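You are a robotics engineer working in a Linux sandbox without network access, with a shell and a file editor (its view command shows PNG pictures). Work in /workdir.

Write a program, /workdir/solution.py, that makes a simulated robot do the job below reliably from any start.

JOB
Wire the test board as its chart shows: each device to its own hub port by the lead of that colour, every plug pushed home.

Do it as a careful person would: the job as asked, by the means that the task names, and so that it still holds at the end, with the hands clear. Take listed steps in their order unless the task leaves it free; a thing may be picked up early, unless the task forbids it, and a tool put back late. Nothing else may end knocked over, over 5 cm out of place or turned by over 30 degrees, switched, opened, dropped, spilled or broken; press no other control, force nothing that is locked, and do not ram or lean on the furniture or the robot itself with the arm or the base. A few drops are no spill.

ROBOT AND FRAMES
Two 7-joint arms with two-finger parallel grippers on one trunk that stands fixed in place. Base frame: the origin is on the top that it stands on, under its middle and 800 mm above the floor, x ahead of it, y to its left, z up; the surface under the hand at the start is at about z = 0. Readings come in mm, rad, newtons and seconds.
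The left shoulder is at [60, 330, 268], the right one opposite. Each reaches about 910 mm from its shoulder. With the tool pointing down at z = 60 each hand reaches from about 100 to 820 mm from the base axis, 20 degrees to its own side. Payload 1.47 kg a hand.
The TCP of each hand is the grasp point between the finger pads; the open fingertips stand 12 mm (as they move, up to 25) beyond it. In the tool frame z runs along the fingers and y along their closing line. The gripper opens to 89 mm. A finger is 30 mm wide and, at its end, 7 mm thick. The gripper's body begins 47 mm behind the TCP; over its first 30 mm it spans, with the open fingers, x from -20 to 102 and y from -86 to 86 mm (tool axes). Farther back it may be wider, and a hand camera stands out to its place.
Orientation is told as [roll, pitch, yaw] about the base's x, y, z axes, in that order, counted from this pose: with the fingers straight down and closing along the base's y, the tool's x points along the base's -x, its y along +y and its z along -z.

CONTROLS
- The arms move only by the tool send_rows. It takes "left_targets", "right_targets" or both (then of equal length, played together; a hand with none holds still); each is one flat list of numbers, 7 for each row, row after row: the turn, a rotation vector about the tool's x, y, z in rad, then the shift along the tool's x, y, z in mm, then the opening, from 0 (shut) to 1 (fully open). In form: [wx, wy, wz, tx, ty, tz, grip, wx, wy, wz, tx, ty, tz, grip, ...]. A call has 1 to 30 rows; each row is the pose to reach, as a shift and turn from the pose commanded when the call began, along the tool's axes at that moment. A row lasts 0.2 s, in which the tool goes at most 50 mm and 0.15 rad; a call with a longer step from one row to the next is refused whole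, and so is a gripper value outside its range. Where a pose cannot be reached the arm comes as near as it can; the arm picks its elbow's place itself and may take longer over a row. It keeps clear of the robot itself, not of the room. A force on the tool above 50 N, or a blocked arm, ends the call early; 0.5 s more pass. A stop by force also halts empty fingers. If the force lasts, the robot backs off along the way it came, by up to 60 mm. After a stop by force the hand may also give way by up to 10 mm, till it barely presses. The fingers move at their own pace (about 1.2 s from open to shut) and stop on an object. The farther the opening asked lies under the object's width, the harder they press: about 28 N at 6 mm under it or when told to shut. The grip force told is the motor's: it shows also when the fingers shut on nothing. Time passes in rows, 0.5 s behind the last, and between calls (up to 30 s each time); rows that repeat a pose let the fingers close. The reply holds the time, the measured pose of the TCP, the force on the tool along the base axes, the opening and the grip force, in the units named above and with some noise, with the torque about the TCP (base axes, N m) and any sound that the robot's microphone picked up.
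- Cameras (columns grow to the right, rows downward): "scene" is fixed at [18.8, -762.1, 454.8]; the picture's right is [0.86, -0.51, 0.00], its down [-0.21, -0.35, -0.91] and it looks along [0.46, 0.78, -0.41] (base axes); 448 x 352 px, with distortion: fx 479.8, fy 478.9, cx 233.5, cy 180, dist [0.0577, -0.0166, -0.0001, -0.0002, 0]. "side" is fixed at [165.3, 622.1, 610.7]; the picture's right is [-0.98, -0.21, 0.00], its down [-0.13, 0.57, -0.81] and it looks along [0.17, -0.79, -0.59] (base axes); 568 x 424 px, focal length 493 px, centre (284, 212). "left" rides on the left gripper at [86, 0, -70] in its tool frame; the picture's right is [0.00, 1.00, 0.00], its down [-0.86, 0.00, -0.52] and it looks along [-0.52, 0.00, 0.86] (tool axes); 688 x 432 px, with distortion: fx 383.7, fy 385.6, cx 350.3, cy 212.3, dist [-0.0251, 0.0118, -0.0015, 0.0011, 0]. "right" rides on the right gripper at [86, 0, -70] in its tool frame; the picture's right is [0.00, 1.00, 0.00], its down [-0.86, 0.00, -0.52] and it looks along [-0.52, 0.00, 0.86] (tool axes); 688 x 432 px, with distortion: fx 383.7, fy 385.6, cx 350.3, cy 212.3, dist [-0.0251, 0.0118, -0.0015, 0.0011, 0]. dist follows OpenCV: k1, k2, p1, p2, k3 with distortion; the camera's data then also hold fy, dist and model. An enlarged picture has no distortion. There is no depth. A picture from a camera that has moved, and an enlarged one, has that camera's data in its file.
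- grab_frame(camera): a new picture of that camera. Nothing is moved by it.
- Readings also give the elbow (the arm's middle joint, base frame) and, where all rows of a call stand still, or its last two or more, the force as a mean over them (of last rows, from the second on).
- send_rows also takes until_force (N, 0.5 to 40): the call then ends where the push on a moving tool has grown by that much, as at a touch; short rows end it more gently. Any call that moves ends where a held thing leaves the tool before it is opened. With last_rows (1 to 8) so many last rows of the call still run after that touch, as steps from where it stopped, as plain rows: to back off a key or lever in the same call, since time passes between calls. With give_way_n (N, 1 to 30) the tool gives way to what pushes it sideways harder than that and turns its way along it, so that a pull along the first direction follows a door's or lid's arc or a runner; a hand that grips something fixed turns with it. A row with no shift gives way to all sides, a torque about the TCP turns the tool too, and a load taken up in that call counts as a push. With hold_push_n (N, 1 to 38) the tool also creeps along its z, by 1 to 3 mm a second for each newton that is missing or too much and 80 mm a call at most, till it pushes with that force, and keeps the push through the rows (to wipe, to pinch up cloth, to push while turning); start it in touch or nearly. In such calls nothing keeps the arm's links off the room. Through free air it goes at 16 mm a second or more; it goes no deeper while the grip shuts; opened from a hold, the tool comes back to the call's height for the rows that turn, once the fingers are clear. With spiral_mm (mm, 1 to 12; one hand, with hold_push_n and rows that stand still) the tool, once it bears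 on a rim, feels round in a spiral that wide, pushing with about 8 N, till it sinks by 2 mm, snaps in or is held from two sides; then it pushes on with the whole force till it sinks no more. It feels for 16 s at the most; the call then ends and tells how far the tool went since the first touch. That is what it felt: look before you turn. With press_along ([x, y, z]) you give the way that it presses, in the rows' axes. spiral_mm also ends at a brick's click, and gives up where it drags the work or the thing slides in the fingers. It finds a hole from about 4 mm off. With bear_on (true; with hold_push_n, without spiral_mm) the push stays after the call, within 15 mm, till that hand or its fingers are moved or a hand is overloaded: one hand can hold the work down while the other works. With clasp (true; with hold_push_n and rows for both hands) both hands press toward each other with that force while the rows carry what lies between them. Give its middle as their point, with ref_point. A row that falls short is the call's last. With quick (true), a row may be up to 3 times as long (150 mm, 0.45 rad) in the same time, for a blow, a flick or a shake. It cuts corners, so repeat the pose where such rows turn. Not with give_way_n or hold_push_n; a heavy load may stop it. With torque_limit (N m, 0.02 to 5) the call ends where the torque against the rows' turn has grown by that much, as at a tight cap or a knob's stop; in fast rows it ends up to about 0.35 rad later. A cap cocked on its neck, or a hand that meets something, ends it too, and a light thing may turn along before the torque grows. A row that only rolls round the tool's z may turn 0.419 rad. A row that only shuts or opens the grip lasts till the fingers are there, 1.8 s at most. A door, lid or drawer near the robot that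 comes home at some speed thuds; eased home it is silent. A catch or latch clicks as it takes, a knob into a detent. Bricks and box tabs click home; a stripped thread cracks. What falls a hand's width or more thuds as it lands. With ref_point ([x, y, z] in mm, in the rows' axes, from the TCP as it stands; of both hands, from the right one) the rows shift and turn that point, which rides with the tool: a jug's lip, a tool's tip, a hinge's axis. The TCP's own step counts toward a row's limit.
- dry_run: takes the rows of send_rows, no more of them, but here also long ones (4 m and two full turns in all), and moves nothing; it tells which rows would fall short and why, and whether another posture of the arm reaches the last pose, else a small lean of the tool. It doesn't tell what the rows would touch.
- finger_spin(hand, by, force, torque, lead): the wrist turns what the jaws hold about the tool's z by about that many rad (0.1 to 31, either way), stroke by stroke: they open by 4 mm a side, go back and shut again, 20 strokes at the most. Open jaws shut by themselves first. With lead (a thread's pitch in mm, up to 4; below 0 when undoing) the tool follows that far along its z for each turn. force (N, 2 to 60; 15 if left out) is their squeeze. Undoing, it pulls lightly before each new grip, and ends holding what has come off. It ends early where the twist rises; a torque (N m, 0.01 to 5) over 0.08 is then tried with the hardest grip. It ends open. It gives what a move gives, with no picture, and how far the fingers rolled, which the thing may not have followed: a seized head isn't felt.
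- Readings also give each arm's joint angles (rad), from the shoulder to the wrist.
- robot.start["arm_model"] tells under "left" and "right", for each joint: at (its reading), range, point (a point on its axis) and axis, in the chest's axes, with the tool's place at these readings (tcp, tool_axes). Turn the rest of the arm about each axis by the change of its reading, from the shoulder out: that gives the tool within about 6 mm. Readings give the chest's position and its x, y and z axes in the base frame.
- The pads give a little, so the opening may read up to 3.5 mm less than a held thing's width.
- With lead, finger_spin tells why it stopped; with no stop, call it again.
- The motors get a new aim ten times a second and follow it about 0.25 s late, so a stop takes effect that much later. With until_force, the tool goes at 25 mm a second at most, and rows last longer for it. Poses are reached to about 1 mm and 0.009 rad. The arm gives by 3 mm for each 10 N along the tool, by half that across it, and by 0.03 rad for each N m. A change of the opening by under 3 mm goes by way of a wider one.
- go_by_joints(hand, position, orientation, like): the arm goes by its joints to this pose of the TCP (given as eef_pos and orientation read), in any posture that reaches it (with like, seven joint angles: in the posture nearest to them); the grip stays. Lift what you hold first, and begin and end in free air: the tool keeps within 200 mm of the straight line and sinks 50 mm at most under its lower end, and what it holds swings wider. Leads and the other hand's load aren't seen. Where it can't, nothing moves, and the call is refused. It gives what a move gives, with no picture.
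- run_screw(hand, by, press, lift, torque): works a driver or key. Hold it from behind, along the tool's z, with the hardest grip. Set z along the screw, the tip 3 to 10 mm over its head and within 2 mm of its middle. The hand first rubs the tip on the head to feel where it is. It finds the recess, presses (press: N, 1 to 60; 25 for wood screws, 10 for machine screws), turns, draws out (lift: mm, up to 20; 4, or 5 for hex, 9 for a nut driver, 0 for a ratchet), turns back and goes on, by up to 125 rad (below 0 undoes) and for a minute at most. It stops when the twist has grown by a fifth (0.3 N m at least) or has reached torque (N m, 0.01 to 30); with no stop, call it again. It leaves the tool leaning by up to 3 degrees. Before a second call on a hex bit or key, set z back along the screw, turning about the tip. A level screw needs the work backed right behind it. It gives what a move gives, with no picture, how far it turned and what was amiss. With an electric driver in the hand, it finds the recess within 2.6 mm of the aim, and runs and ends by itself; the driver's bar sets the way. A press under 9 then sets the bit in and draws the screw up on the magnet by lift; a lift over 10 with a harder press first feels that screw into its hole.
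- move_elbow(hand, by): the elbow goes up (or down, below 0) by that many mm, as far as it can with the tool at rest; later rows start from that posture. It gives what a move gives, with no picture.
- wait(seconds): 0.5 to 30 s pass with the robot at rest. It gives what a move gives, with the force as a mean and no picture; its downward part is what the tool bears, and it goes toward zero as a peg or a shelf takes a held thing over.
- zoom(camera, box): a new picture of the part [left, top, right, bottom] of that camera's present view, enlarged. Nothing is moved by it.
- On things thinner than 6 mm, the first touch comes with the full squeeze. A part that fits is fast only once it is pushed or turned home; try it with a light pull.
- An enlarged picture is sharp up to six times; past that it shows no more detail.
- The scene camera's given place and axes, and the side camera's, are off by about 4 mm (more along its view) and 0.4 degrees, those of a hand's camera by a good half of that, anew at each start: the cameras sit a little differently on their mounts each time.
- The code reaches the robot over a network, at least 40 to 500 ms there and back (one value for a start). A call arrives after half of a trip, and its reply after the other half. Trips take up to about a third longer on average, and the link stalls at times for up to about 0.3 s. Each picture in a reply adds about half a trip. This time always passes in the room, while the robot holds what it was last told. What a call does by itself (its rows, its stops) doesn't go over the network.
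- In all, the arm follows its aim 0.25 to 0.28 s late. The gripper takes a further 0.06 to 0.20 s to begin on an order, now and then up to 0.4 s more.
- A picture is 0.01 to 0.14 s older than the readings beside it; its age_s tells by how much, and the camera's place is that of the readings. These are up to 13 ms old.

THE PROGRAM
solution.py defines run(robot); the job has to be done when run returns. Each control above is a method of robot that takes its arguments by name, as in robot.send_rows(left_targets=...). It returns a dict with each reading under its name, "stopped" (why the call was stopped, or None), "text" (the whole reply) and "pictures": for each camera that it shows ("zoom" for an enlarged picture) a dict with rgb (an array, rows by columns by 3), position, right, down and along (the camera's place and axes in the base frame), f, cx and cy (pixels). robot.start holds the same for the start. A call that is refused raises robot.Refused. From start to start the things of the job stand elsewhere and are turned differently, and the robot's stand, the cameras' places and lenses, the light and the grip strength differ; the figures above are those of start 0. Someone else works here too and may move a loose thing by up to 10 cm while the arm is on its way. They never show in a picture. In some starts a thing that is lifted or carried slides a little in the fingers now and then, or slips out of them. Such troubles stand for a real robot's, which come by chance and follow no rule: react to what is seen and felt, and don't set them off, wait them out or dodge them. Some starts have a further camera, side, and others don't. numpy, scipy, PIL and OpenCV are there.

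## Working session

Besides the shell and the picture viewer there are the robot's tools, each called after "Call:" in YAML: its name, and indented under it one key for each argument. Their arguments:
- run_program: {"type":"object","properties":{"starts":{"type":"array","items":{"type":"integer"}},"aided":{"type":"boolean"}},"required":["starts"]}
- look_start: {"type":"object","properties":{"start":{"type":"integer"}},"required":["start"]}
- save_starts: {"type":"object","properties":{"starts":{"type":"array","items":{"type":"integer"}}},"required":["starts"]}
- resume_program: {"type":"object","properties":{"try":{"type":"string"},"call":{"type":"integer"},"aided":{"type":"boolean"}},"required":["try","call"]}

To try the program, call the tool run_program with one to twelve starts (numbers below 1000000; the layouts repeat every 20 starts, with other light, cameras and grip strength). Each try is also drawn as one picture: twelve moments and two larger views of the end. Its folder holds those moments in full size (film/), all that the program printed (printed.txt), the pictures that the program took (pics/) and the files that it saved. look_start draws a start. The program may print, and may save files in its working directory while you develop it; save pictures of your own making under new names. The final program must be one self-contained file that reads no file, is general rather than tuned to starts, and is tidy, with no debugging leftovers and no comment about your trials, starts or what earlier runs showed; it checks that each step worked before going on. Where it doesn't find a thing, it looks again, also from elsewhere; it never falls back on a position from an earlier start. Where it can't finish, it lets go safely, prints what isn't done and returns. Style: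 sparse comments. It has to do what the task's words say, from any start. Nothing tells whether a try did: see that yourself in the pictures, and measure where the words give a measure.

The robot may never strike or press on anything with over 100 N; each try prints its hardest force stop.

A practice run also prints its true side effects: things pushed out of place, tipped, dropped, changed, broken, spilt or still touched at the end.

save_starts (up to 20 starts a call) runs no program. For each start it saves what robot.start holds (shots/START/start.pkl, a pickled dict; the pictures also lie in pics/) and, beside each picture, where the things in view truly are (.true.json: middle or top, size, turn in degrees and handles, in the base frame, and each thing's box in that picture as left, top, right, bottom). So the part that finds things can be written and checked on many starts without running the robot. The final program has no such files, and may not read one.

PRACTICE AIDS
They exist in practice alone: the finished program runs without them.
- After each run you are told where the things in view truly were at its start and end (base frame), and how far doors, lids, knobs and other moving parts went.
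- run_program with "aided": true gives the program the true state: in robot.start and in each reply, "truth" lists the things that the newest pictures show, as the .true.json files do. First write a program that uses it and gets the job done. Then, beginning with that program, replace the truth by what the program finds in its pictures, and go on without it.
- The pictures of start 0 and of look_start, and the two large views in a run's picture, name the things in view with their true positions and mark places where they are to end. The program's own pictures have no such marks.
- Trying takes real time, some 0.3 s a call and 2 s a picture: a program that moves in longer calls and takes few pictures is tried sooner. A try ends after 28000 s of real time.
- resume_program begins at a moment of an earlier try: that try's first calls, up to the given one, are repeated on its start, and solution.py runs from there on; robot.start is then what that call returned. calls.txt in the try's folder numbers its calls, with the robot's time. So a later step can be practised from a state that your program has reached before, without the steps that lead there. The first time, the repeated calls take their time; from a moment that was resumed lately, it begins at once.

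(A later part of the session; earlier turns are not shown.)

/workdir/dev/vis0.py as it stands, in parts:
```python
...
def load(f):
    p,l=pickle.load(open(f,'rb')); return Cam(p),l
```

```bash
cd /workdir; cat src/d_hand.py src/e_plan.py src/f_job.py
```

```text
class Hand:
    """One arm. Rows count from the commanded pose, which is tracked here and drawn toward the measured one."""

    def __init__(self, robot, side):
        self.robot, self.side, self.reading = robot, side, robot.start
        self.aim, self.aim_axes, self.opening = self.at, self.axes, min(self.width, FULL_OPENING)
        self.mount = np.zeros(6)

    @property
    def at(self):
        return np.array(self.reading[self.side + "_eef_pos"], float)

    @property
    def axes(self):
        return tool_axes(*self.reading[self.side + "_orientation"])

    @property
    def width(self):
        return float(self.reading[self.side + "_grip_width"])

    @property
    def force(self):
        return np.array(self.reading[self.side + "_wrist_force"], float)

    def heard(self, sound):
        return any(line.startswith("heard") and sound in line for line in self.reading["text"].splitlines())

    def trust_reading(self, share=1.):
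        self.aim = self.aim + share * (self.at - self.aim)
        self.aim_axes = self.aim_axes @ Rotation.from_rotvec(share * turn(self.aim_axes, self.axes)).as_matrix()

    def targets(self, poses):
        rows = [np.r_[turn(self.aim_axes, axes), (at - self.aim) @ self.aim_axes, self.opening / FULL_OPENING]
                for at, axes in poses]
        return {self.side + "_targets": np.concatenate(rows).tolist()}

    def steps(self, path, step, angle):
        poses, (at, axes) = [], (self.aim, self.aim_axes)
        for goal, goal_axes in path:
            rotation = turn(axes, goal_axes)
            count = int(max(1, np.ceil(np.linalg.norm(goal - at) / step), np.ceil(np.linalg.norm(rotation) / angle)))
            poses += [(at + share * (goal - at), axes @ Rotation.from_rotvec(share * rotation).as_matrix())
                      for share in np.arange(1, count + 1) / count]
            at, axes = poses[-1]
        return poses

    def reaches(self, path):
        return "fall short" not in self.robot.dry_run(**self.targets(self.steps(path, 400., .8)))["text"]

    def follow(self, path, step=45., rest=0, opening=None, **options):
        """Goes through the poses of the path and tells whether it got to the end."""
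        self.opening = self.opening if opening is None else opening
        poses = self.steps(path, step, .13)
        poses += poses[-1:] * rest
        for first in range(0, len(poses), 30):
            rows = poses[first:first + 30]
            self.reading = self.robot.send_rows(**self.targets(rows), **options)
            self.aim, self.aim_axes = rows[-1]
            DEBUG("move", self, options)
            if (self.reading["stopped"] or "hold_push_n" in options or np.linalg.norm(self.at - self.aim) > 6
                    or np.linalg.norm(turn(self.aim_axes, self.axes)) > .05):
                self.trust_reading()
                return False
        self.trust_reading(.5)
        return True

    def move(self, at, axes=None, **options):
        return self.follow([(np.asarray(at, float), self.aim_axes if axes is None else axes)], **options)

    def shift(self, by, **options):
        return self.move(self.aim + by, **options)

    def grip(self, opening):
        self.move(self.aim, opening=opening)

    def take_posture(self, joints):
        if abs(self.reading[self.side + "_joint angles"][-1] - joints[-1]) > np.pi:
            self.reading = self.robot.go_by_joints(hand=self.side, position=self.at.tolist(), like=joints,
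                                                   orientation=self.reading[self.side + "_orientation"])
            self.trust_reading()

    def picture(self, box=None):
        reply = self.robot.grab_frame(camera=self.side) if box is None else self.robot.zoom(camera=self.side, box=box)
        DEBUG("picture", self, reply)
        return View(reply["pictures"][self.side if box is None else "zoom"], self.at, self.axes, self.mount)

    def look(self, camera_at, target, lift=0.):
        """A picture from that place, with the target `lift` below its middle."""
        way = target - camera_at
        axes = tool_axes(0., CAMERA_TILT - np.arctan2(np.hypot(*way[:2]), -way[2]) - lift, np.arctan2(way[1], way[0]))
        self.move(camera_at - axes @ CAMERA_AT, axes, rest=2)
        return self.picture()


class Grasp:
    """How the fingers take a plug: `along` it from its middle, at a yaw and an opening of their own."""

    def __init__(self, plug, along, yaw, opening):
        self.plug, self.along, self.yaw, self.opening = plug, along, yaw, opening
        self.axes = tool_axes(yaw=yaw)
        self.tips = plug.point(along) - GRIP_DEPTH * UP
        self.at = self.tips + FINGERTIP * UP

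    def in_the_way(self, points):
        """Which points the fingers would meet, or shut in, on their way down."""
        ahead, aside, height = (points - self.tips) @ heading(self.yaw), abs((points - self.tips) @ heading(self.yaw + np.pi / 2)), points[:, 2] - self.tips[2]
        half = self.opening / 2 + np.where(height < 10, 7, 14)
        return (abs(ahead) < 16) & (aside < half + 1) & (height > 1)

    def clears(self, board):
        half = self.opening / 2
        parts = [box_corners([-15, -half - 14, 0], [15, half + 14, 58]), box_corners([-15, -half - 45, 58], [15, half + 45, 72]),
                 box_corners([-20, -62, 72], [102, 62, 73])]
        corners = self.tips + np.concatenate(parts) * [1, 1, -1] @ self.axes.T
        return not np.any((board.gap(corners) < 3) & (corners[:, 2] < DEVICE_HEIGHT))


def obstacles(table, plug):
    """Points on the tops of all that lies about a plug, but for its own cable's end."""
    points = [np.zeros((0, 3))]
    for colour, cable in table.cables.items():
        along, aside, above = ((cable - plug.at) @ plug.axes.T).T
        own = (colour == plug.colour) & (along < 20) & (along > -45) & (abs(aside) < 8) & (above < 8)
        points += [cable[~own] + side * CABLE_RADIUS * plug.axes[1] + CABLE_RADIUS * UP for side in (-1, 1)]
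    top = grid(np.arange(SLEEVE_END, PIN_TIP, 2.), np.linspace(-1, 1, 5), [1.])
    top[:, 1:] *= np.select([top[:, :1] < -HALF_BODY, top[:, :1] > HALF_BODY], [4.5, 2.5], HALF_WIDTH)
    return np.concatenate(points + [other.place(top) for other in table.plugs + table.seated if other is not plug])


def grasps(table, plug):
    """Ways to take the plug, the best first, each with how much is in its way."""
    points, ways = obstacles(table, plug), []
    points = points[np.linalg.norm((points - plug.at)[:, :2], axis=1) < 70]
    skew = np.sign(wrap(table.board.yaw - plug.yaw))
    for along, off, slack in itertools.product((-5., -11.), (0., .17, .34), (11., 5.)):
        opening = 2 * HALF_WIDTH / np.cos(off) + 30 * np.tan(off) + slack
        grasp = Grasp(plug, along, plug.yaw + skew * off, opening)
        if grasp.clears(table.board):
            count = int(grasp.in_the_way(points).sum())
            ways.append((count + 2 * (along != -5) + 20 * off + (slack != 11), count, grasp))
    return [way[1:] for way in sorted(ways, key=lambda way: way[0])]


def cable_line(first, second):
    """About where a lead's cable lies between its two plugs."""
    ends = [plug.point(SLEEVE_END)[:2] for plug in (first, second)]
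    bends = [plug.point(SLEEVE_END - 45)[:2] for plug in (first, second)]
    back = -(first.axes[0] + second.axes[0])[:2]
    across = (bends[1] - bends[0])[::-1] * [1, -1]
    half_span = np.linalg.norm(across) / 2 + 1e-6
    depth = np.sqrt(max((LEAD_LENGTH / 2 - 45) ** 2 - half_span ** 2, 0))
    apex = np.mean(bends, 0) + np.sign(across @ back) * across / (2 * half_span) * depth
    corners = [ends[0], bends[0], apex, bends[1], ends[1]]
    return np.concatenate([np.linspace(a, b, 16) for a, b in zip(corners, corners[1:])])


def rank_moves(table, chart, filled):
    """The moves (plug, socket) that can come next, by the least cost of the job that begins with them."""
    board, plugs = table.board, table.plugs

    @functools.lru_cache(None)
    def hazards(index, socket, other_socket):
        """The cost of the move itself, and of what its cable would do to each plug that is still loose."""
        plug, home = plugs[index], board.home(plugs[index].colour, socket)
        partners = [other for other in plugs if other.colour == plug.colour and other is not plug]
        way = np.linalg.norm((home.at - plug.at)[:2]) / 100
        if other_socket is not None:
            partner, cost = board.home(plug.colour, other_socket), .03 * way
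        else:
            partner, cost = partners[0] if partners else plug, .25 * way ** 2
            leftward = (plug.at - partner.at) @ board.left > 0
            cost += .5 * (leftward != (socket == min(chart[plug.colour])))
        line = cable_line(home, partner)
        gaps = np.array([np.linalg.norm(line - other.at[:2], axis=1).min() for other in plugs])
        return cost, np.exp(-(gaps / 42) ** 2) * [other.colour != plug.colour for other in plugs]

    def moves(loose, taken):
        for index in loose:
            pair = chart[plugs[index].colour]
            for socket, other in (pair, pair[::-1]):
                if socket not in taken:
                    cost, covers = hazards(index, socket, other if other in taken else None)
                    rest = loose - {index}
                    yield cost + covers[list(rest)].sum() + least(rest, taken | {socket}), index, socket

    @functools.lru_cache(None)
    def least(loose, taken):
        return min((move[0] for move in moves(loose, taken)), default=0.)

    return [(cost, plugs[index], socket) for cost, index, socket in
            sorted(moves(frozenset(range(len(plugs))), frozenset(filled)))]


LEFT_PARKED, RIGHT_HOME = np.array([300., 420., 420.]), np.array([300., -150., 390.])
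HOVER, CARRY = 125., 100.
RIGHT_POSTURE = [1.1, -.6, -.4, 2.1, -.25, 1.6, -2.3]


class Job:
    def __init__(self, robot):
        self.robot, self.hand = robot, Hand(robot, "right")
        self.board = self.chart = None

    def get_ready(self):
        left = Hand(self.robot, "left")
        left.follow([(np.r_[min(left.at[0], 380), left.at[1], 390], left.axes), (LEFT_PARKED, tool_axes())])
        self.hand.move(np.r_[RIGHT_HOME[0], np.clip(self.hand.at[1], -400, -150), RIGHT_HOME[2]], tool_axes())
        self.hand.take_posture(RIGHT_POSTURE)

    def find_board(self):
        """Finds the sockets and calibrates the hand's camera on them; gives the views that it took."""
        hand = self.hand
        for x, y, z in ((180, -80, 330), (170, 30, 380), (200, -170, 390), (150, -60, 430)):
            views = [hand.look(np.array([x, y, z], float), np.array([x + 275, y, USUAL_SOCKET_HEIGHT]))]
            sockets = find_socket_row(views[0])
            if len(sockets) < 2 * len(COLOURS):
                continue
            board = Board(sockets)
            for gap, side, z, toward, lift in ((170, 150, 330, 130, -.12), (165, 160, 250, 160, .08), (185, 170, 190, 30, .08),
                                               (215, 0, 180, 0, .2), (185, -130, 190, -20, .08), (165, -130, 250, -150, .08),
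                                               (165, -100, 330, -100, -.12)):
                views.append(hand.look(board.point(gap, side, z), board.point(0, toward, USUAL_SOCKET_HEIGHT), lift))
            for _ in range(2):
                sockets, mount, counts, miss = adjust(views, sockets, hand.mount)
                hand.mount = mount if miss < 1 else hand.mount
            DEBUG("board", sockets, mount, counts, miss)
            if counts.min() >= 3 and miss < .5:
                self.board = Board(sockets)
                return [view.remounted(mount) for view in views]
        raise Trouble("the board's sockets weren't found")

    def learn_chart(self, face_views):
        board = self.board
        for gap, side, z in ((255, 0, 370), (290, 40, 390), (225, -30, 340), (255, 70, 330)):
            view = self.hand.look(board.point(gap, side, z), board.point(-95, side / 2, 240), .15)
            try:
                self.chart = read_chart(view, face_views, board.sockets)
                return
            except Trouble as trouble:
                reason = trouble
        raise reason

    def survey_looks(self):
        hand, board = self.hand, self.board
        stations = [(175, -170, .27), (235, 0, .15), (175, 170, .27)]
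        looks = []
        for gap, side, pitch in stations[::1 if (hand.at - board.middle) @ board.left < 0 else -1]:
            hand.move(board.point(gap, side, 370), tool_axes(0., pitch, board.yaw), opening=FULL_OPENING, rest=1)
            looks.append(ColourView(hand.picture(), hand.width))
        return looks

    def survey(self):
        """The table, and the plugs that stand in their sockets."""
        looks, seated = self.survey_looks(), {}
        for colour, pair in self.chart.items():
            for socket in pair:
                home = self.board.home(colour, socket)
                plug = fit_plug(looks, home, flat=False)
                along, aside, above = home.axes @ (plug.at - home.at)
                DEBUG("seat?", colour, socket, round(plug.match, 2), np.array([along, aside, above]))
                if plug.match > .4 and -11 < along < 5 and abs(aside) < 4 and abs(above) < 7:
                    seated[socket] = plug
        table = Table(looks, self.board, list(seated.values()))
        DEBUG("table", table)
        return table, seated

    def take(self, table, plug):
        """Looks closely and grips the plug; gives the grasp, or None."""
        hand = self.hand
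        count, grasp = grasps(table, plug)[0]
        above = grasp.at * [1, 1, 0] + HOVER * UP
        hand.follow([(above + 60 * UP, grasp.axes), (above, grasp.axes)], opening=grasp.opening, rest=2)
        close = fit_plug([ColourView(hand.picture(), hand.width)], plug)
        DEBUG("close", plug, close, count, grasp)
        if close.match < .4 or np.linalg.norm(close.at - plug.at) > 6:
            return None
        grasp = Grasp(close, grasp.along, grasp.yaw + wrap(close.yaw - plug.yaw), grasp.opening)
        hand.move(grasp.at * [1, 1, 0] + (FINGERTIP + 55) * UP, grasp.axes)
        hand.move(grasp.at + 12 * UP, step=5., until_force=5)
        hand.trust_reading()
        hand.move(grasp.at, grasp.axes, step=4., until_force=5)
        if hand.at[2] < grasp.at[2] + 4:
            hand.grip(0.)
            if abs(hand.width - 2 * HALF_WIDTH) < 1.3:
                return grasp
            hand.grip(grasp.opening)
        hand.move(above)
        return None

    def seat(self, table, grasp, socket):
        hand, board = self.hand, self.board
        axes = tool_axes(yaw=board.yaw)
        held = np.array([grasp.along, 0., hand.at[2] - grasp.plug.at[2]])
        home = board.home(grasp.plug.colour, socket).place(held)
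        ready = home - 18 * board.inward
        lifted = hand.aim * [1, 1, 0] + CARRY * UP
        lifted -= max(0., 50 - board.gap(lifted)) * board.inward
        path = [(lifted, hand.aim_axes), (ready * [1, 1, 0] - 12 * board.inward + CARRY * UP, axes), (ready - 6 * board.inward, axes)]
        done = hand.follow(path, step=5., until_force=6)
        DEBUG("carried", done)
        if not done:
            raise Trouble("snag")
        hand.move(ready, step=3., rest=1)
        hand.picture([250, 200, 450, 380])
        hand.trust_reading()
        hand.move(home + 8 * board.inward, axes, step=2., until_force=25)
        DEBUG("seated", socket, hand.heard("snap"), hand.at - home)
        hand.grip(24.)
        hand.follow([(hand.aim - 3 * board.inward, axes), (hand.aim - 6 * board.inward + 70 * UP, axes)], step=20.)

    def wire(self):
        for _ in range(11):
            table, seated = self.survey()
            if len(seated) == len(self.board.sockets):
                return
            options = []
            for cost, plug, socket in rank_moves(table, self.chart, seated):
                ways = grasps(table, plug)
                if ways and ways[0][0] < 6:
                    options.append((cost, plug, socket))
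            DEBUG("options", [(round(c, 2), p.colour, p.at[1].round(), s) for c, p, s in options[:5]])
            if not options:
                raise Trouble("no free plug")
            _, plug, socket = options[0]
            grasp = self.take(table, plug)
            if grasp:
                self.seat(table, grasp, socket)
```

```bash
cd /workdir; cat dev/build.py dev/dbg.py dev/e6.py dev/e7.py dev/off.py dev/draw.py dev/show.py; ls runs/008_start20 runs/007_start0; nproc; free -g
```

```text
import sys,glob,re
# build.py final | dev [tail]
src=''.join(open(f).read() for f in sorted(glob.glob('/workdir/src/*.py')))
if sys.argv[1]=='final':
    src=''.join(l for l in src.splitlines(True) if not l.strip().startswith('DEBUG('))
else:
    src+=open('/workdir/dev/dbg.py').read()+open('/workdir/dev/draw.py').read()
    for f in sys.argv[2:]: src+='\n\n'+open(f).read()
compile(src,'solution','exec')
open('/workdir/solution.py','w').write(src); print(len(src.splitlines()),'lines')


import time as _time, pickle as _pickle
np.set_printoptions(suppress=True, precision=2, linewidth=220)
_LOG = open('log.txt', 'a', buffering=1) if __name__ != '__main__' else None
_STATE = {'truth': None, 'n': 0}
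def LOG(*a):
    print(*a, file=_LOG)
def DEBUG(kind, *a):
    if kind == 'move':
        h, o = a; r = h.reading
        extra = [l for l in r['text'].split('\n') if not l.startswith(('left', 'right_', 'chest', 't:', 'truth', 'right joints allow'))]
        LOG('   mv', r['t'], h.side[0], h.aim.round(1), 'rpy', np.array(r[h.side + '_orientation']), 'err', (h.at - h.aim).round(1), (turn(h.aim_axes, h.axes) * 1000).round(),
            'F', h.force, 'w', h.width, o or '', [e[:110] for e in extra] or '')
    elif kind == 'picture':
        h, r = a; t = r.get('truth')
        _STATE['truth'] = t['things'] if isinstance(t, dict) else t
        _STATE['n'] += 1
        LOG('   pic', _STATE['n'], r.get('t'), np.array(h.reading['right_joint angles']), 'cpu %.1f' % _time.process_time())
        _pickle.dump(dict(at=h.at, axes=h.axes, mount=h.mount, width=h.width, truth=_STATE['truth']), open('pic%03d.pkl' % _STATE['n'], 'wb'))
    elif kind == 'table':
        T = a[0]
        cv2.imwrite('table%03d.png' % _STATE['n'], draw_table(T, 1, T.seated)[..., ::-1])
        looks, T.looks = T.looks, None
        _pickle.dump(dict(plugs=[vars(p) for p in T.plugs], seated=[vars(p) for p in T.seated], cables=T.cables, things=T.things, sockets=T.board.sockets), open('table%03d.pkl' % _STATE['n'], 'wb'))
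        T.looks = looks
        LOG('table', _STATE['n'], ' | '.join('%s@%s' % (plugerr(p), p.at[:2].round()) for p in T.plugs))
    elif kind == 'close':
        LOG('close', plugerr(a[0]), '->', plugerr(a[1]), a[2], a[3].along, round(a[3].yaw, 2), round(a[3].opening, 1))
    else:
        LOG(kind, *a)
def plugerr(p):
    ts = [t for t in _STATE['truth'] or [] if t['name'] == p.colour + ' plug']
    if not ts: return '%s %.2f' % (p.colour[0], p.match)
    t = min(ts, key=lambda t: np.linalg.norm(p.at - t['centre']))
    return '%s %.2f %s %.0f' % (p.colour[0], p.match, np.round(p.point(-1) - t['centre']).astype(int), np.degrees(wrap(p.yaw - np.radians(t['yaw'] + 90))))

def run(robot):
    job=Job(robot); job.get_ready(); views=job.find_board(); job.learn_chart(views)
    _pickle.dump((job.board.sockets,job.hand.mount),open('cal.pkl','wb'))
    try: job.wire(); print('done')
    except Trouble as t: print(t)
import os
def seat2(job, table, grasp, socket, mid):
    hand, board = job.hand, job.board
    axes = tool_axes(yaw=board.yaw)
    held = np.array([grasp.along, 0., hand.at[2] - 7])
    home = board.home(grasp.plug.colour, socket).place(held)
    ready = home - 18 * board.inward
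    top=ready*[1,1,0]-22*board.inward
    for k,part in enumerate(mid(hand.aim.copy(), hand.aim_axes, top, axes)):
        ok=hand.follow(part, step=14., rest=1)
        hand.picture(); cap(job,'  part%d %s'%(k,ok))
    hand.follow([(ready*[1,1,0]-12*board.inward+100*UP,axes),(ready - 6 * board.inward, axes)],step=14.)
    hand.move(ready, step=3., rest=1)
    hand.picture([250, 200, 450, 380])
    hand.trust_reading()
    hand.move(home + 8 * board.inward, axes, step=2., until_force=25)
    DEBUG("seated", socket, hand.heard("snap"), hand.at - home)
    hand.grip(24.)
    hand.follow([(hand.aim - 3 * board.inward, axes), (hand.aim - 6 * board.inward + 70 * UP, axes)], step=20.)
def cap(job,tag):
    r=job.robot.grab_frame(camera='side'); t=r['truth']; t=t['things'] if isinstance(t,dict) else t
    LOG('CAP',tag,[(x['name'][:7],x['centre'],x.get('tilt')) for x in t if 'capsule' in x['name'] or 'ring' in x['name']])
def run(robot):
    start=int(os.getcwd().split('start')[-1]); variant=start//20-1
    job=Job(robot); job.get_ready(); views=job.find_board(); job.learn_chart(views)
    _pickle.dump((job.board.sockets,job.hand.mount),open('cal.pkl','wb'))
    table,seated=job.survey(); h=job.hand
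    if start==20:
        for x in (260,330,400):
          for y in (-400,-330,-260,-150,-50,50,150,230):
            ok=[yaw for yaw in (-170,-150,20,30,40,50,60,70,80,90,110) if h.reaches([(np.array([x,y,150.]),tool_axes(yaw=np.radians(yaw/2))),(np.array([x,y,125.]),tool_axes(yaw=np.radians(yaw))),(np.array([x,y,30.]),tool_axes(yaw=np.radians(yaw)))])]
            LOG('REACH',x,y,ok)
    G=sorted([p for p in table.plugs if p.colour=='green'],key=lambda p:p.at[1])
    plug,socket=(G[1],1) if variant==0 else (G[0],4)
    grasp=job.take(table,plug)
    def mid(at,A,top,axes):
        u=plug.axes[0]
        P=[]
        for hh,b in ((40,10),(80,32),(120,62),(160,98),(220,125)):
            while np.linalg.norm((at-b*u)[:2]-[60,330])<235 and b>0: b-=3
            P.append((at-b*u+hh*UP,A))
        if variant==0:
            return [P[:3],P[3:],[(P[-1][0]+50*UP,A)],[(top+230*UP,axes)]]
        return [P[:3],P[3:],[(P[-1][0]+100*UP+30*u,A)],[(top+230*UP,axes)]]
    seat2(job,table,grasp,socket,mid)
    table,seated=job.survey(); cap(job,'end1')
    Y=sorted([p for p in table.plugs if p.colour=='yellow'],key=lambda p:p.at[1])
    grasp=job.take(table,Y[1])
    if grasp:
        def mid(at,A,top,axes):
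            if variant==0: return [[(at*[1,1,0]+150*UP,A),(at*[.6,.6,0]+top*.4+290*UP,axes),(top+200*UP,axes)]]
            return [[(at*[1,1,0]+100*UP,A),(top+100*UP,axes)]]
        seat2(job,table,grasp,0,mid)
        table,seated=job.survey()
import sys,glob,json,os,pickle
sys.path.insert(0,'/workdir')
src=''.join(open(f).read() for f in sorted(glob.glob('/workdir/src/*.py')))
exec(compile(src,'sol','exec'))
M=np.array([[0,1,0],[-np.cos(.544),0,-np.sin(.544)],[-np.sin(.544),0,np.cos(.544)]])
def loadpic(f,mount=np.zeros(6)):
    p=json.load(open(f[:-4]+'.json')); p['rgb']=cv2.imread(f)[:,:,::-1].copy()
    A=np.array([p['right'],p['down'],p['along']]); T=A.T@M
    return View(p,np.array(p['position'])-T@CAMERA_AT,T,mount)
def pics(d): return [f for f in sorted(glob.glob(d+'/pics/*.png')) if '000_' not in f]
def save(name,im): cv2.imwrite('/workdir/v/'+name+'.png',np.ascontiguousarray(im[...,::-1]) if im.ndim==3 else im)
np.set_printoptions(suppress=True,precision=2,linewidth=200)
def DEBUG(*a): pass
def runviews(d):
    out=[]
    for n,f in enumerate(pics(d),1):
        if not os.path.exists(d+'/pic%03d.pkl'%n): break
        m=pickle.load(open(d+'/pic%03d.pkl'%n,'rb')); out.append((f,m))
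    return out
def mkview(f,m):
    p=json.load(open(f[:-4]+'.json')); p['rgb']=cv2.imread(f)[:,:,::-1].copy()
    return View(p,m['at'],m['axes'],m['mount'])
def plugerr(p,truth):
    ts=[t for t in truth if t['name']==p.colour+' plug']
    if not ts: return '%s ?'%p.colour[0]
    t=min(ts,key=lambda t:np.linalg.norm(p.at-t['centre']))
    return '%s %.2f %s %.0f'%(p.colour[0],p.match,np.round(p.point(-1)-t['centre']).astype(int),np.degrees(wrap(p.yaw-np.radians(t['yaw']+90))))
def draw_table(T,k=1,extra=()):
    org=T.board.middle[:2]-[400,400]
    cells=np.dstack([np.moveaxis(np.indices((440*k,800*k)),0,-1)/k+org,np.zeros((440*k,800*k))])
    im=T.looks[min(1,len(T.looks)-1)].view.sample(cells)//2
    C={'red':(255,0,0),'green':(0,255,0),'blue':(0,160,255),'yellow':(255,255,0)}
    px=lambda P: tuple(int(round(v*k)) for v in (P[:2]-org)[::-1])
    for c,P in T.cables.items():
        for p in P[np.argsort(P[:,2])]:
            w=min(1,max(0,p[2]-4)/25); cv2.circle(im,px(p),k//2,(np.array(C[c])*(1.-w)+255*w).tolist(),-1)
    for p in list(T.plugs)+list(extra):
        cv2.polylines(im,[np.array([px(q) for q in p.place([[-15,-7,0],[15,-7,0],[25,0,0],[15,7,0],[-15,7,0]])])],True,C[p.colour])
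        if p.match: cv2.putText(im,'%.2f z%.0f'%(p.match,p.at[2]),px(p.point(35)),0,.35,(255,255,255))
    for t in T.things: cv2.circle(im,px(t),12*k,(255,0,255))
    return im
import sys,cv2,numpy as np
# usage: show.py out cols scale files...
out,cols,sc=sys.argv[1],int(sys.argv[2]),float(sys.argv[3])
ims=[cv2.imread(f) for f in sys.argv[4:]]
H,W=ims[0].shape[:2]
r=[]
for f,i in zip(sys.argv[4:],ims):
    k=min(W/i.shape[1],H/i.shape[0])*sc
    i=cv2.resize(i,None,fx=k,fy=k,interpolation=cv2.INTER_AREA if k<1 else cv2.INTER_CUBIC)
    c=np.zeros((int(H*sc)+1,int(W*sc)+1,3),np.uint8); c[:i.shape[0],:i.shape[1]]=i[:c.shape[0],:c.shape[1]]
    cv2.putText(c,f.split('/')[-1][:-4],(3,14),0,0.5,(0,255,255),1); r.append(c)
while len(r)%cols: r.append(r[0]*0)
cv2.imwrite(out,np.vstack([np.hstack(r[i:i+cols]) for i in range(0,len(r),cols)]))
runs/007_start0:
cal.pkl
calls.txt
film.png
log.txt
pic001.pkl
pic002.pkl
pic003.pkl
pic004.pkl
pic005.pkl
pic006.pkl
pic007.pkl
pic008.pkl
pic009.pkl
pic010.pkl
pic011.pkl
pic012.pkl
pic013.pkl
pic014.pkl
pic015.pkl
pic016.pkl
pic017.pkl
pic018.pkl
pic019.pkl
pic020.pkl
pic021.pkl
pic022.pkl
pic023.pkl
pic024.pkl
pic025.pkl
pic026.pkl
pic027.pkl
pic028.pkl
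pic029.pkl
pic030.pkl
pic031.pkl
pic032.pkl
pic033.pkl
pic034.pkl
pic035.pkl
pic036.pkl
pic037.pkl
pic038.pkl
pic039.pkl
pic040.pkl
pic041.pkl
pic042.pkl
pic043.pkl
pic044.pkl
pic045.pkl
pic046.pkl
pic047.pkl
printed.txt
solution.py
table012.pkl
table012.png
table017.pkl
table017.png
table022.pkl
table022.png
table027.pkl
table027.png
table032.pkl
table032.png
table037.pkl
table037.png
table042.pkl
table042.png
table047.pkl
table047.png

runs/008_start20:
cal.pkl
calls.txt
film
film.png
log.txt
pic001.pkl
pic002.pkl
pic003.pkl
pic004.pkl
pic005.pkl
pic006.pkl
pic007.pkl
pic008.pkl
pic009.pkl
pic010.pkl
pic011.pkl
pic012.pkl
pic013.pkl
pic014.pkl
pic015.pkl
pic016.pkl
pic017.pkl
pic018.pkl
pic019.pkl
pic020.pkl
pic021.pkl
pic022.pkl
pic023.pkl
pic024.pkl
pic025.pkl
pic026.pkl
pic027.pkl
pics
printed.txt
solution.py
table012.pkl
table012.png
table021.pkl
table021.png
table027.pkl
table027.png
2
               total        used        free      shared  buff/cache   available
Mem:               3           0           3           0           0           3
Swap:              0           0           0
```

View /workdir/start0/pics/000_side.png

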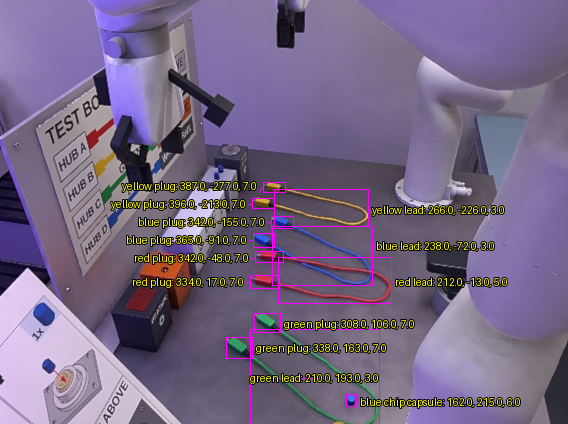

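```bash
cd /workdir; python3 dev/show.py v/a.png 3 0.66 runs/007_start0/table*.png; python3 dev/show.py v/b.png 4 0.5 runs/007_start*/table012.png runs/008_start*/table012.png; grep -h -E "^(options|seated|carried)" runs/007_start0/log.txt | cut -c1-220; ls shots
```

```text
options [(np.float64(4.85), 'red', np.float64(-48.0), 2), (np.float64(4.96), 'red', np.float64(17.0), 2), (np.float64(5.13), 'green', np.float64(106.0), 1), (np.float64(5.46), 'blue', np.float64(-155.0), 5), (np.float64(
carried True
seated 2 True [-0.51 -0.2   0.91]
options [(np.float64(3.14), 'blue', np.float64(-91.0), 5), (np.float64(3.47), 'green', np.float64(163.0), 1), (np.float64(3.53), 'yellow', np.float64(-214.0), 3), (np.float64(3.91), 'blue', np.float64(-155.0), 5), (np.fl
carried True
seated 5 True [ 0.13 -0.03  0.85]
options [(np.float64(2.93), 'yellow', np.float64(-214.0), 3), (np.float64(3.1), 'blue', np.float64(-182.0), 7), (np.float64(3.36), 'green', np.float64(163.0), 1), (np.float64(3.54), 'green', np.float64(106.0), 4), (np.fl
carried True
seated 3 True [ 0.41 -0.18  0.3 ]
options [(np.float64(1.68), 'red', np.float64(53.0), 6), (np.float64(1.72), 'blue', np.float64(-186.0), 7), (np.float64(2.05), 'green', np.float64(163.0), 1), (np.float64(2.23), 'green', np.float64(106.0), 4), (np.float6
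carried True
seated 6 True [0.08 0.02 0.48]
options [(np.float64(0.67), 'green', np.float64(163.0), 1), (np.float64(1.2), 'green', np.float64(106.0), 1), (np.float64(1.5), 'green', np.float64(106.0), 4), (np.float64(2.43), 'green', np.float64(163.0), 4), (np.float
carried True
seated 1 True [-1.33 -0.    0.33]
options [(np.float64(0.21), 'green', np.float64(29.0), 4), (np.float64(0.3), 'yellow', np.float64(-274.0), 0)]
carried True
seated 4 True [-0.93 -0.18  0.38]
options [(np.float64(0.17), 'yellow', np.float64(-274.0), 0)]
carried True
seated 0 True [-0.07 -0.06  0.42]
options []
0
1
10
11
12
13
14
15
16
17
18
19
2
3
4
5
6
7
8
9
```

View /workdir/v/a.png

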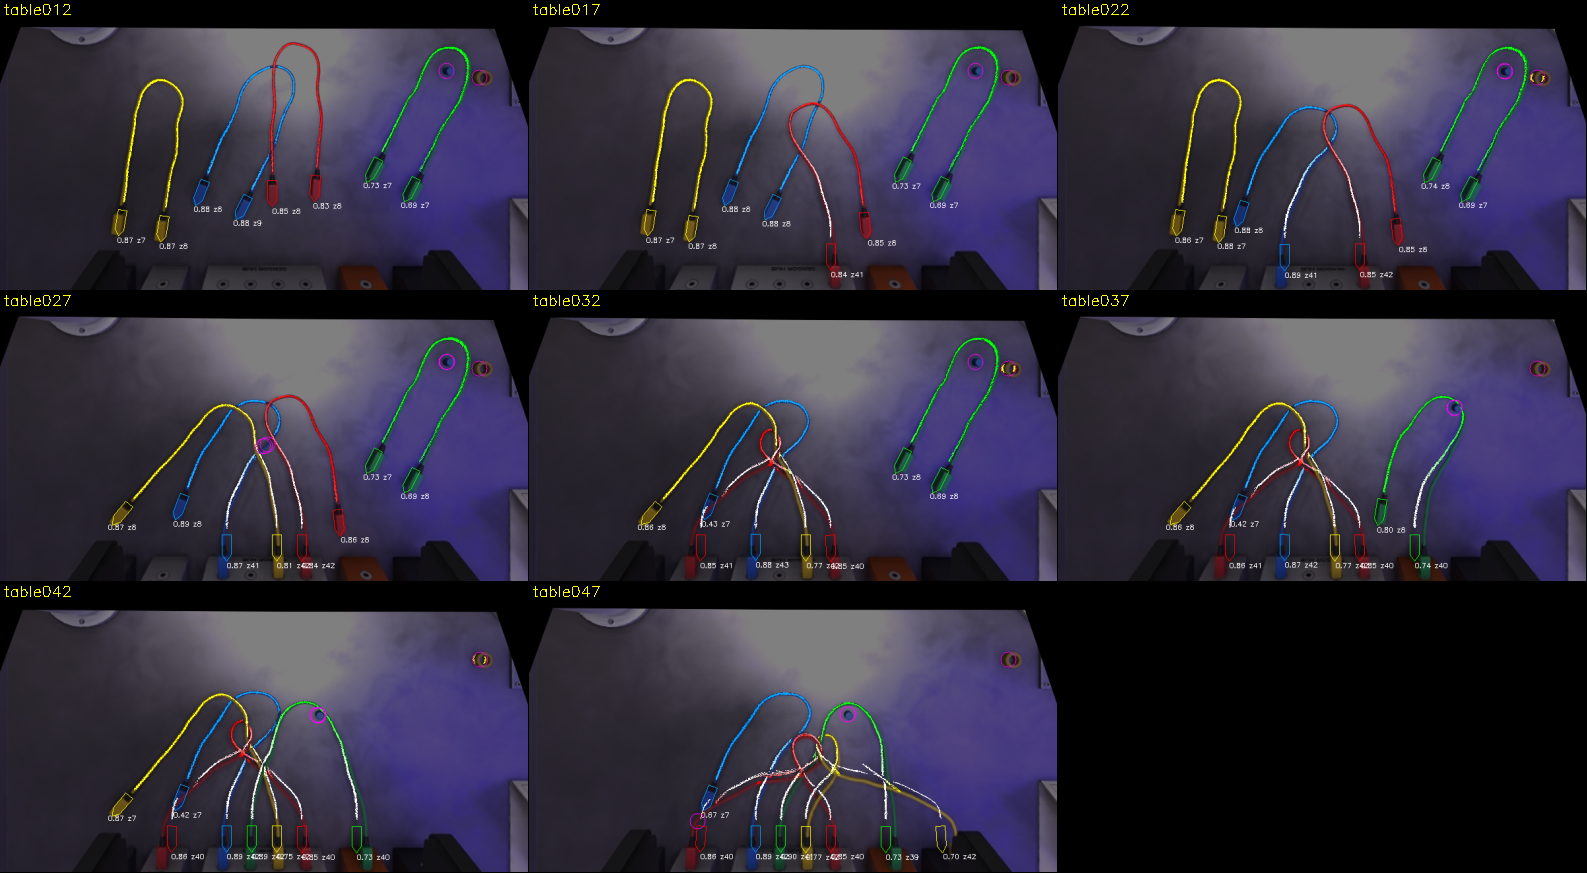

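View /workdir/v/b.png

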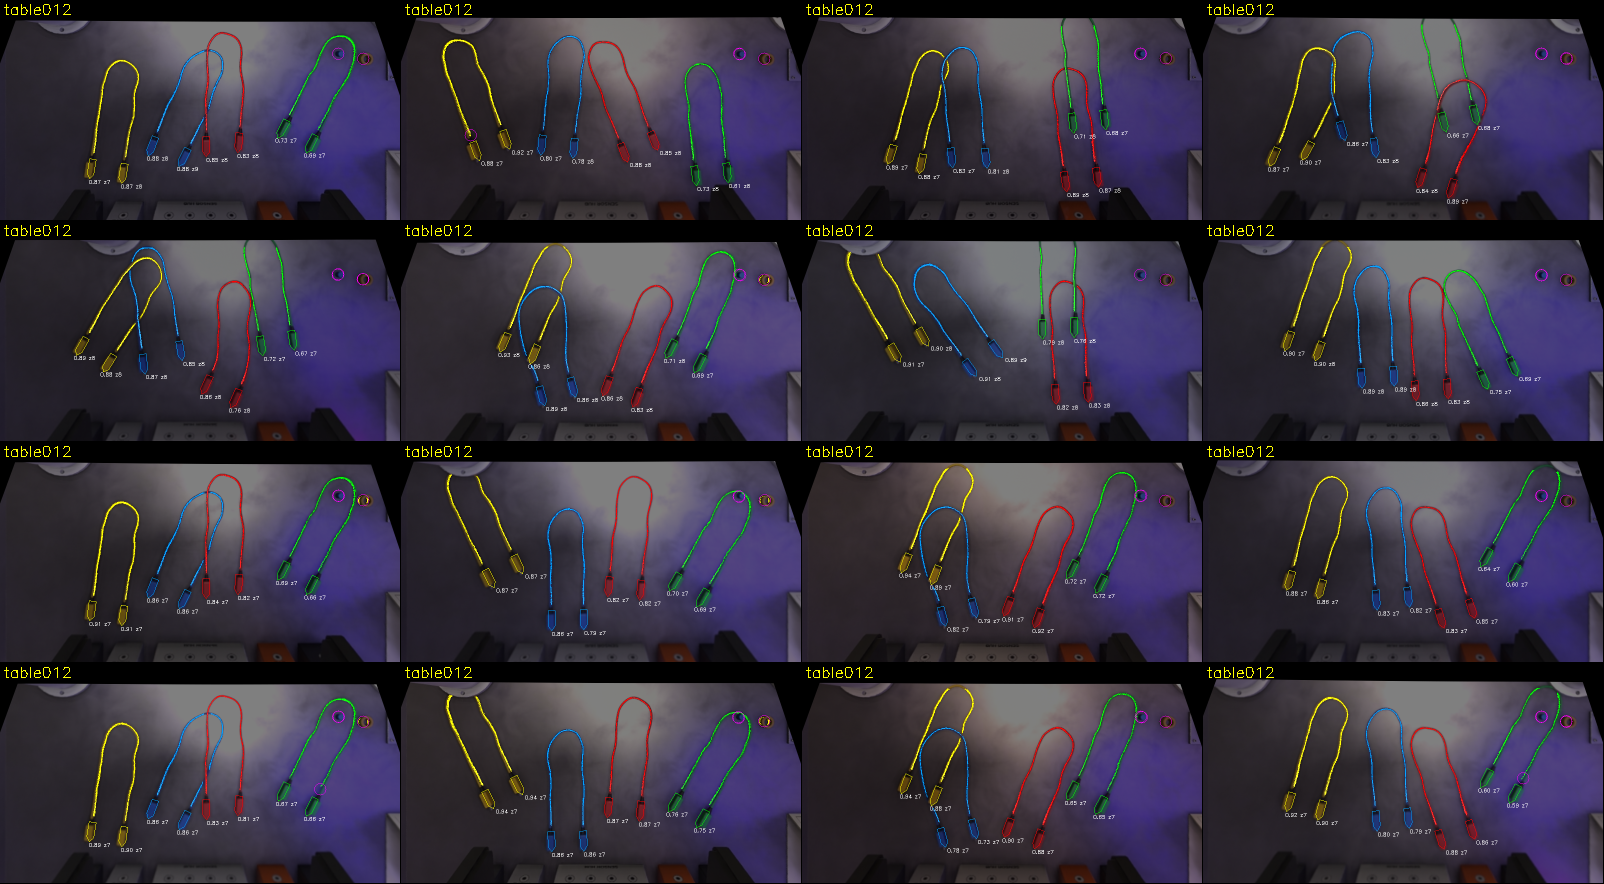

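```bash
cd /workdir; python3 - <<'E'
import pickle,numpy as np
np.set_printoptions(suppress=True,precision=3,linewidth=200)
s=pickle.load(open('shots/0/start.pkl','rb'))
print(s.keys())
m=s['arm_model']['right']
print(m if not isinstance(m,dict) else {k:v for k,v in m.items()})
E
grep -E "^   mv" runs/008_start40/log.txt | tail -32 | cut -c1-200; tail -5 runs/008_start40/calls.txt
```

```text
dict_keys(['stopped', 'text', 't', 'left_eef_pos', 'left_orientation', 'left_wrist_force', 'left_moment', 'left_grip_width', 'left_finger_force', 'left_joint angles', 'left_elbow', 'right_eef_pos', 'right_orientation', 'right_wrist_force', 'right_moment', 'right_grip_width', 'right_finger_force', 'right_joint angles', 'right_elbow', 'chest position', 'chest axes', 'pictures', 'arm_model'])
{'at': [1.24477, -0.92153, -0.67248, 2.22826, -0.5236, 1.69454, -2.41641], 'range': [[-3.05433, 3.05433], [-2.02458, 2.05949], [-3.05433, 3.05433], [-0.05236, 3.15905], [-3.05433, 3.05433], [-1.65806, 3.10669], [-3.05433, 3.05433]], 'point': [[60.0, -330.0, 0.0], [60.0, -330.0, 0.0], [-14.7, -551.1, 177.2], [24.2, -538.0, 209.9], [298.1, -347.2, 318.9], [298.1, -347.2, 318.9], [355.0, -296.8, 221.9]], 'axis': [[0.0, 0.0, 1.0], [-0.9473, 0.3203, 0.0], [-0.2551, -0.7545, 0.6047], [-0.6204, 0.6074, 0.4962], [0.7429, 0.6578, 0.1237], [-0.6629, 0.7487, 0.0], [0.0003, 0.0003, -1.0]], 'slides': [False, False, False, False, False, False, False], 'tcp': [355.1, -296.8, 72.1], 'tool_axes': [[-1.0, 0.0005, -0.0003], [0.0005, 1.0, 0.0003], [0.0003, 0.0003, -1.0]]}
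   mv 49.1 r [303.6 109.4 125. ] rpy [-0.    0.   -0.45] err [-1.7 -1.3  3.6] [ 3.  1. -3.] F [0.2 0.  0.2] w 24.7  
   mv 50.6 r [304.8 108.9  80. ] rpy [ 0.    0.   -0.48] err [-0.1 -0.1 -0.1] [ 0.  2. -3.] F [-0.6 -0.2  0.4] w 24.7  
   mv 52.9 r [304.8 108.9  42.5] rpy [ 0.    0.   -0.48] err [-1.5 -0.8 -1.1] [ 0.  1. -2.] F [-0.3 -0.2  0.2] w 24.7 {'until_force': 5} 
   mv 54.2 r [304.8 108.9  30.5] rpy [ 0.    0.   -0.48] err [0.4 1.5 0.1] [-0.  2.  6.] F [ 0.4 -0.8  0.4] w 24.7 {'until_force': 5} 
   mv 55.5 r [305.  109.7  30.6] rpy [ 0.    0.   -0.48] err [0.4 0.6 0.2] [-2.  1.  3.] F [0.2 0.  0.4] w 14.0  
   mv 58.7 r [249.5 137.3 150.7] rpy [ 0.    0.   -0.48] err [-1.3 -0.6 -0.3] [-1.  0.  1.] F [ 0.4 -0.6  0.2] w 14.0  
   mv 62.0 r [217.2 153.2 250.7] rpy [ 0.    0.   -0.48] err [ 0.9 -1.   0.3] [ 1. -2.  1.] F [ 0.2 -1.2 -0.5] w 14.0  
   mv 65.2 r [244.2 140.  350.7] rpy [ 0.    0.   -0.48] err [-0.7  0.4  0.5] [-1.  0.  1.] F [-0.1  0.4  0.3] w 14.0  
   mv 71.0 r [394.4 -78.7 230. ] rpy [ 0.    0.   -0.01] err [ 1.2  0.9 -1.3] [-0.  2.  4.] F [0.3 0.2 0.3] w 14.0  
   mv 75.0 r [410.4 -78.7  64.3] rpy [-0. -0.  0.] err [ 0.8 -0.6  1.2] [ 2. -3. -3.] F [ 0.1  0.5 -0.7] w 14.0  
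   mv 76.5 r [416.4 -78.7  64.3] rpy [-0. -0.  0.] err [0.  0.5 0.6] [ 1. -2. -2.] F [ 0.2 -0.2 -0.3] w 14.0  
   mv 80.3 r [442.4 -78.8  64.3] rpy [-0.01  0.01  0.  ] err [-7.5 -0.3 -0.3] [ 9.  8. -5.] F [-14.9  -3.6   7.1] w 14.0 {'until_force': 25} ['heard: snap']
   mv 81.9 r [434.9 -79.1  64. ] rpy [-0.01  0.01  0.  ] err [0.  0.1 0. ] [-0.  0.  2.] F [0.  0.1 0.1] w 24.0  
   mv 83.6 r [428.9 -79.  134. ] rpy [ 0.01 -0.01 -0.01] err [4.  0.6 1.4] [-9. -9.  4.] F [-0.6  0.2  0.9] w 24.0  
   mv 86.3 r [ 279.3 -229.4  370. ] rpy [0.01 0.26 0.  ] err [ 4.8 -1.2  0.2] [-8. -8. -5.] F [-0.3 -0.9  0.7] w 88.9  
   mv 88.5 r [219.5 -59.3 370. ] rpy [ 0.    0.15 -0.  ] err [ 0.6 -0.5 -4.6] [-0.  2.  3.] F [-0.8  0.4 -0.3] w 88.9  
   mv 90.8 r [279.8 110.6 370. ] rpy [ 0.    0.27 -0.  ] err [ 4.9 -1.6  1.6] [-3. -0.  3.] F [ 0.7  0.1 -0.5] w 88.9  
   mv 99.9 r [ 391.8 -212.8  125. ] rpy [-0.    0.   -0.15] err [-1.4  2.   2. ] [2. 0. 2.] F [ 0.2 -0.3  0.1] w 25.0  
   mv 101.4 r [ 392.3 -212.1   80. ] rpy [-0.01  0.   -0.14] err [0.3 2.7 0.9] [6. 4. 0.] F [-0.6 -0.6  0.2] w 25.0  
   mv 103.8 r [ 392.3 -212.1   42.5] rpy [-0.    0.   -0.14] err [ 0.2 -1.1 -1.1] [-1. -1.  0.] F [-0.3  0.6 -1.2] w 25.0 {'until_force': 5} 
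   mv 105.2 r [ 392.3 -212.1   30.5] rpy [ 0.01  0.   -0.14] err [ 0.  -1.1 -0.5] [-5.  2.  1.] F [-0.2  0.   0.1] w 25.0 {'until_force': 5} 
   mv 106.5 r [ 392.3 -212.7   30.2] rpy [ 0.01  0.   -0.14] err [-0.1 -0.4 -0.2] [-3.  1.  0.] F [-0.5 -0.5 -0.1] w 13.7  
   mv 113.2 r [394.6 124.9 100. ] rpy [-0.    0.   -0.02] err [-1.2  0.6 -0.6] [ 2. -0. -1.] F [-0.1  0.2 -0.5] w 13.7  
   mv 114.8 r [394.9 165.5 100. ] rpy [ 0. -0.  0.] err [ 0.3 -0.8  0.7] [-4. -1. -3.] F [-0.3 -0.2  0.2] w 13.7  
   mv 116.9 r [410.9 165.5  63.1] rpy [-0.   -0.   -0.01] err [ 1.4 -1.4 -1.3] [ 2. -2.  4.] F [ 0.2  0.7 -0.2] w 13.7  
   mv 118.2 r [416.9 165.5  63.1] rpy [-0. -0. -0.] err [-0.9  0.5  0.2] [ 1. -1.  1.] F [0.3 0.4 0. ] w 13.7  
   mv 122.1 r [442.9 165.4  63.1] rpy [-0.01  0.01 -0.  ] err [-7.9 -0.3 -0.7] [10. 14.  2.] F [-14.1  -6.8   4.8] w 13.7 {'until_force': 25} ['heard: snap']
   mv 123.8 r [435.  165.1  62.4] rpy [-0.01  0.02 -0.  ] err [ 0.  -0.1  0. ] [-0.  2. -0.] F [-0.7 -0.9 -0.1] w 23.9  
   mv 125.5 r [429.  165.1 132.4] rpy [ 0.01 -0.02  0.  ] err [8.4 0.  0.4] [ -9. -16.  -3.] F [-0.2  0.8  0.4] w 23.9  
   mv 127.9 r [279.8 110.6 370. ] rpy [ 0.    0.27 -0.  ] err [ 0.2  0.7 -0.7] [-4.  4.  2.] F [ 0.9  0.9 -0.5] w 88.7  
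   mv 130.1 r [219.5 -59.3 370. ] rpy [ 0.    0.15 -0.  ] err [-1.6 -0.7  1.6] [-2. -2.  1.] F [-0.1 -0.5  0.6] w 88.7  
   mv 132.4 r [ 279.3 -229.4  370. ] rpy [ 0.    0.27 -0.  ] err [-0.4 -1.   0.4] [-1. -0.  1.] F [ 0.6 -0.8 -0.2] w 88.7  
75 128.1 s grab_frame
76 130.1 s send_rows
77 130.3 s grab_frame
78 132.4 s send_rows
79 132.6 s grab_frame
```

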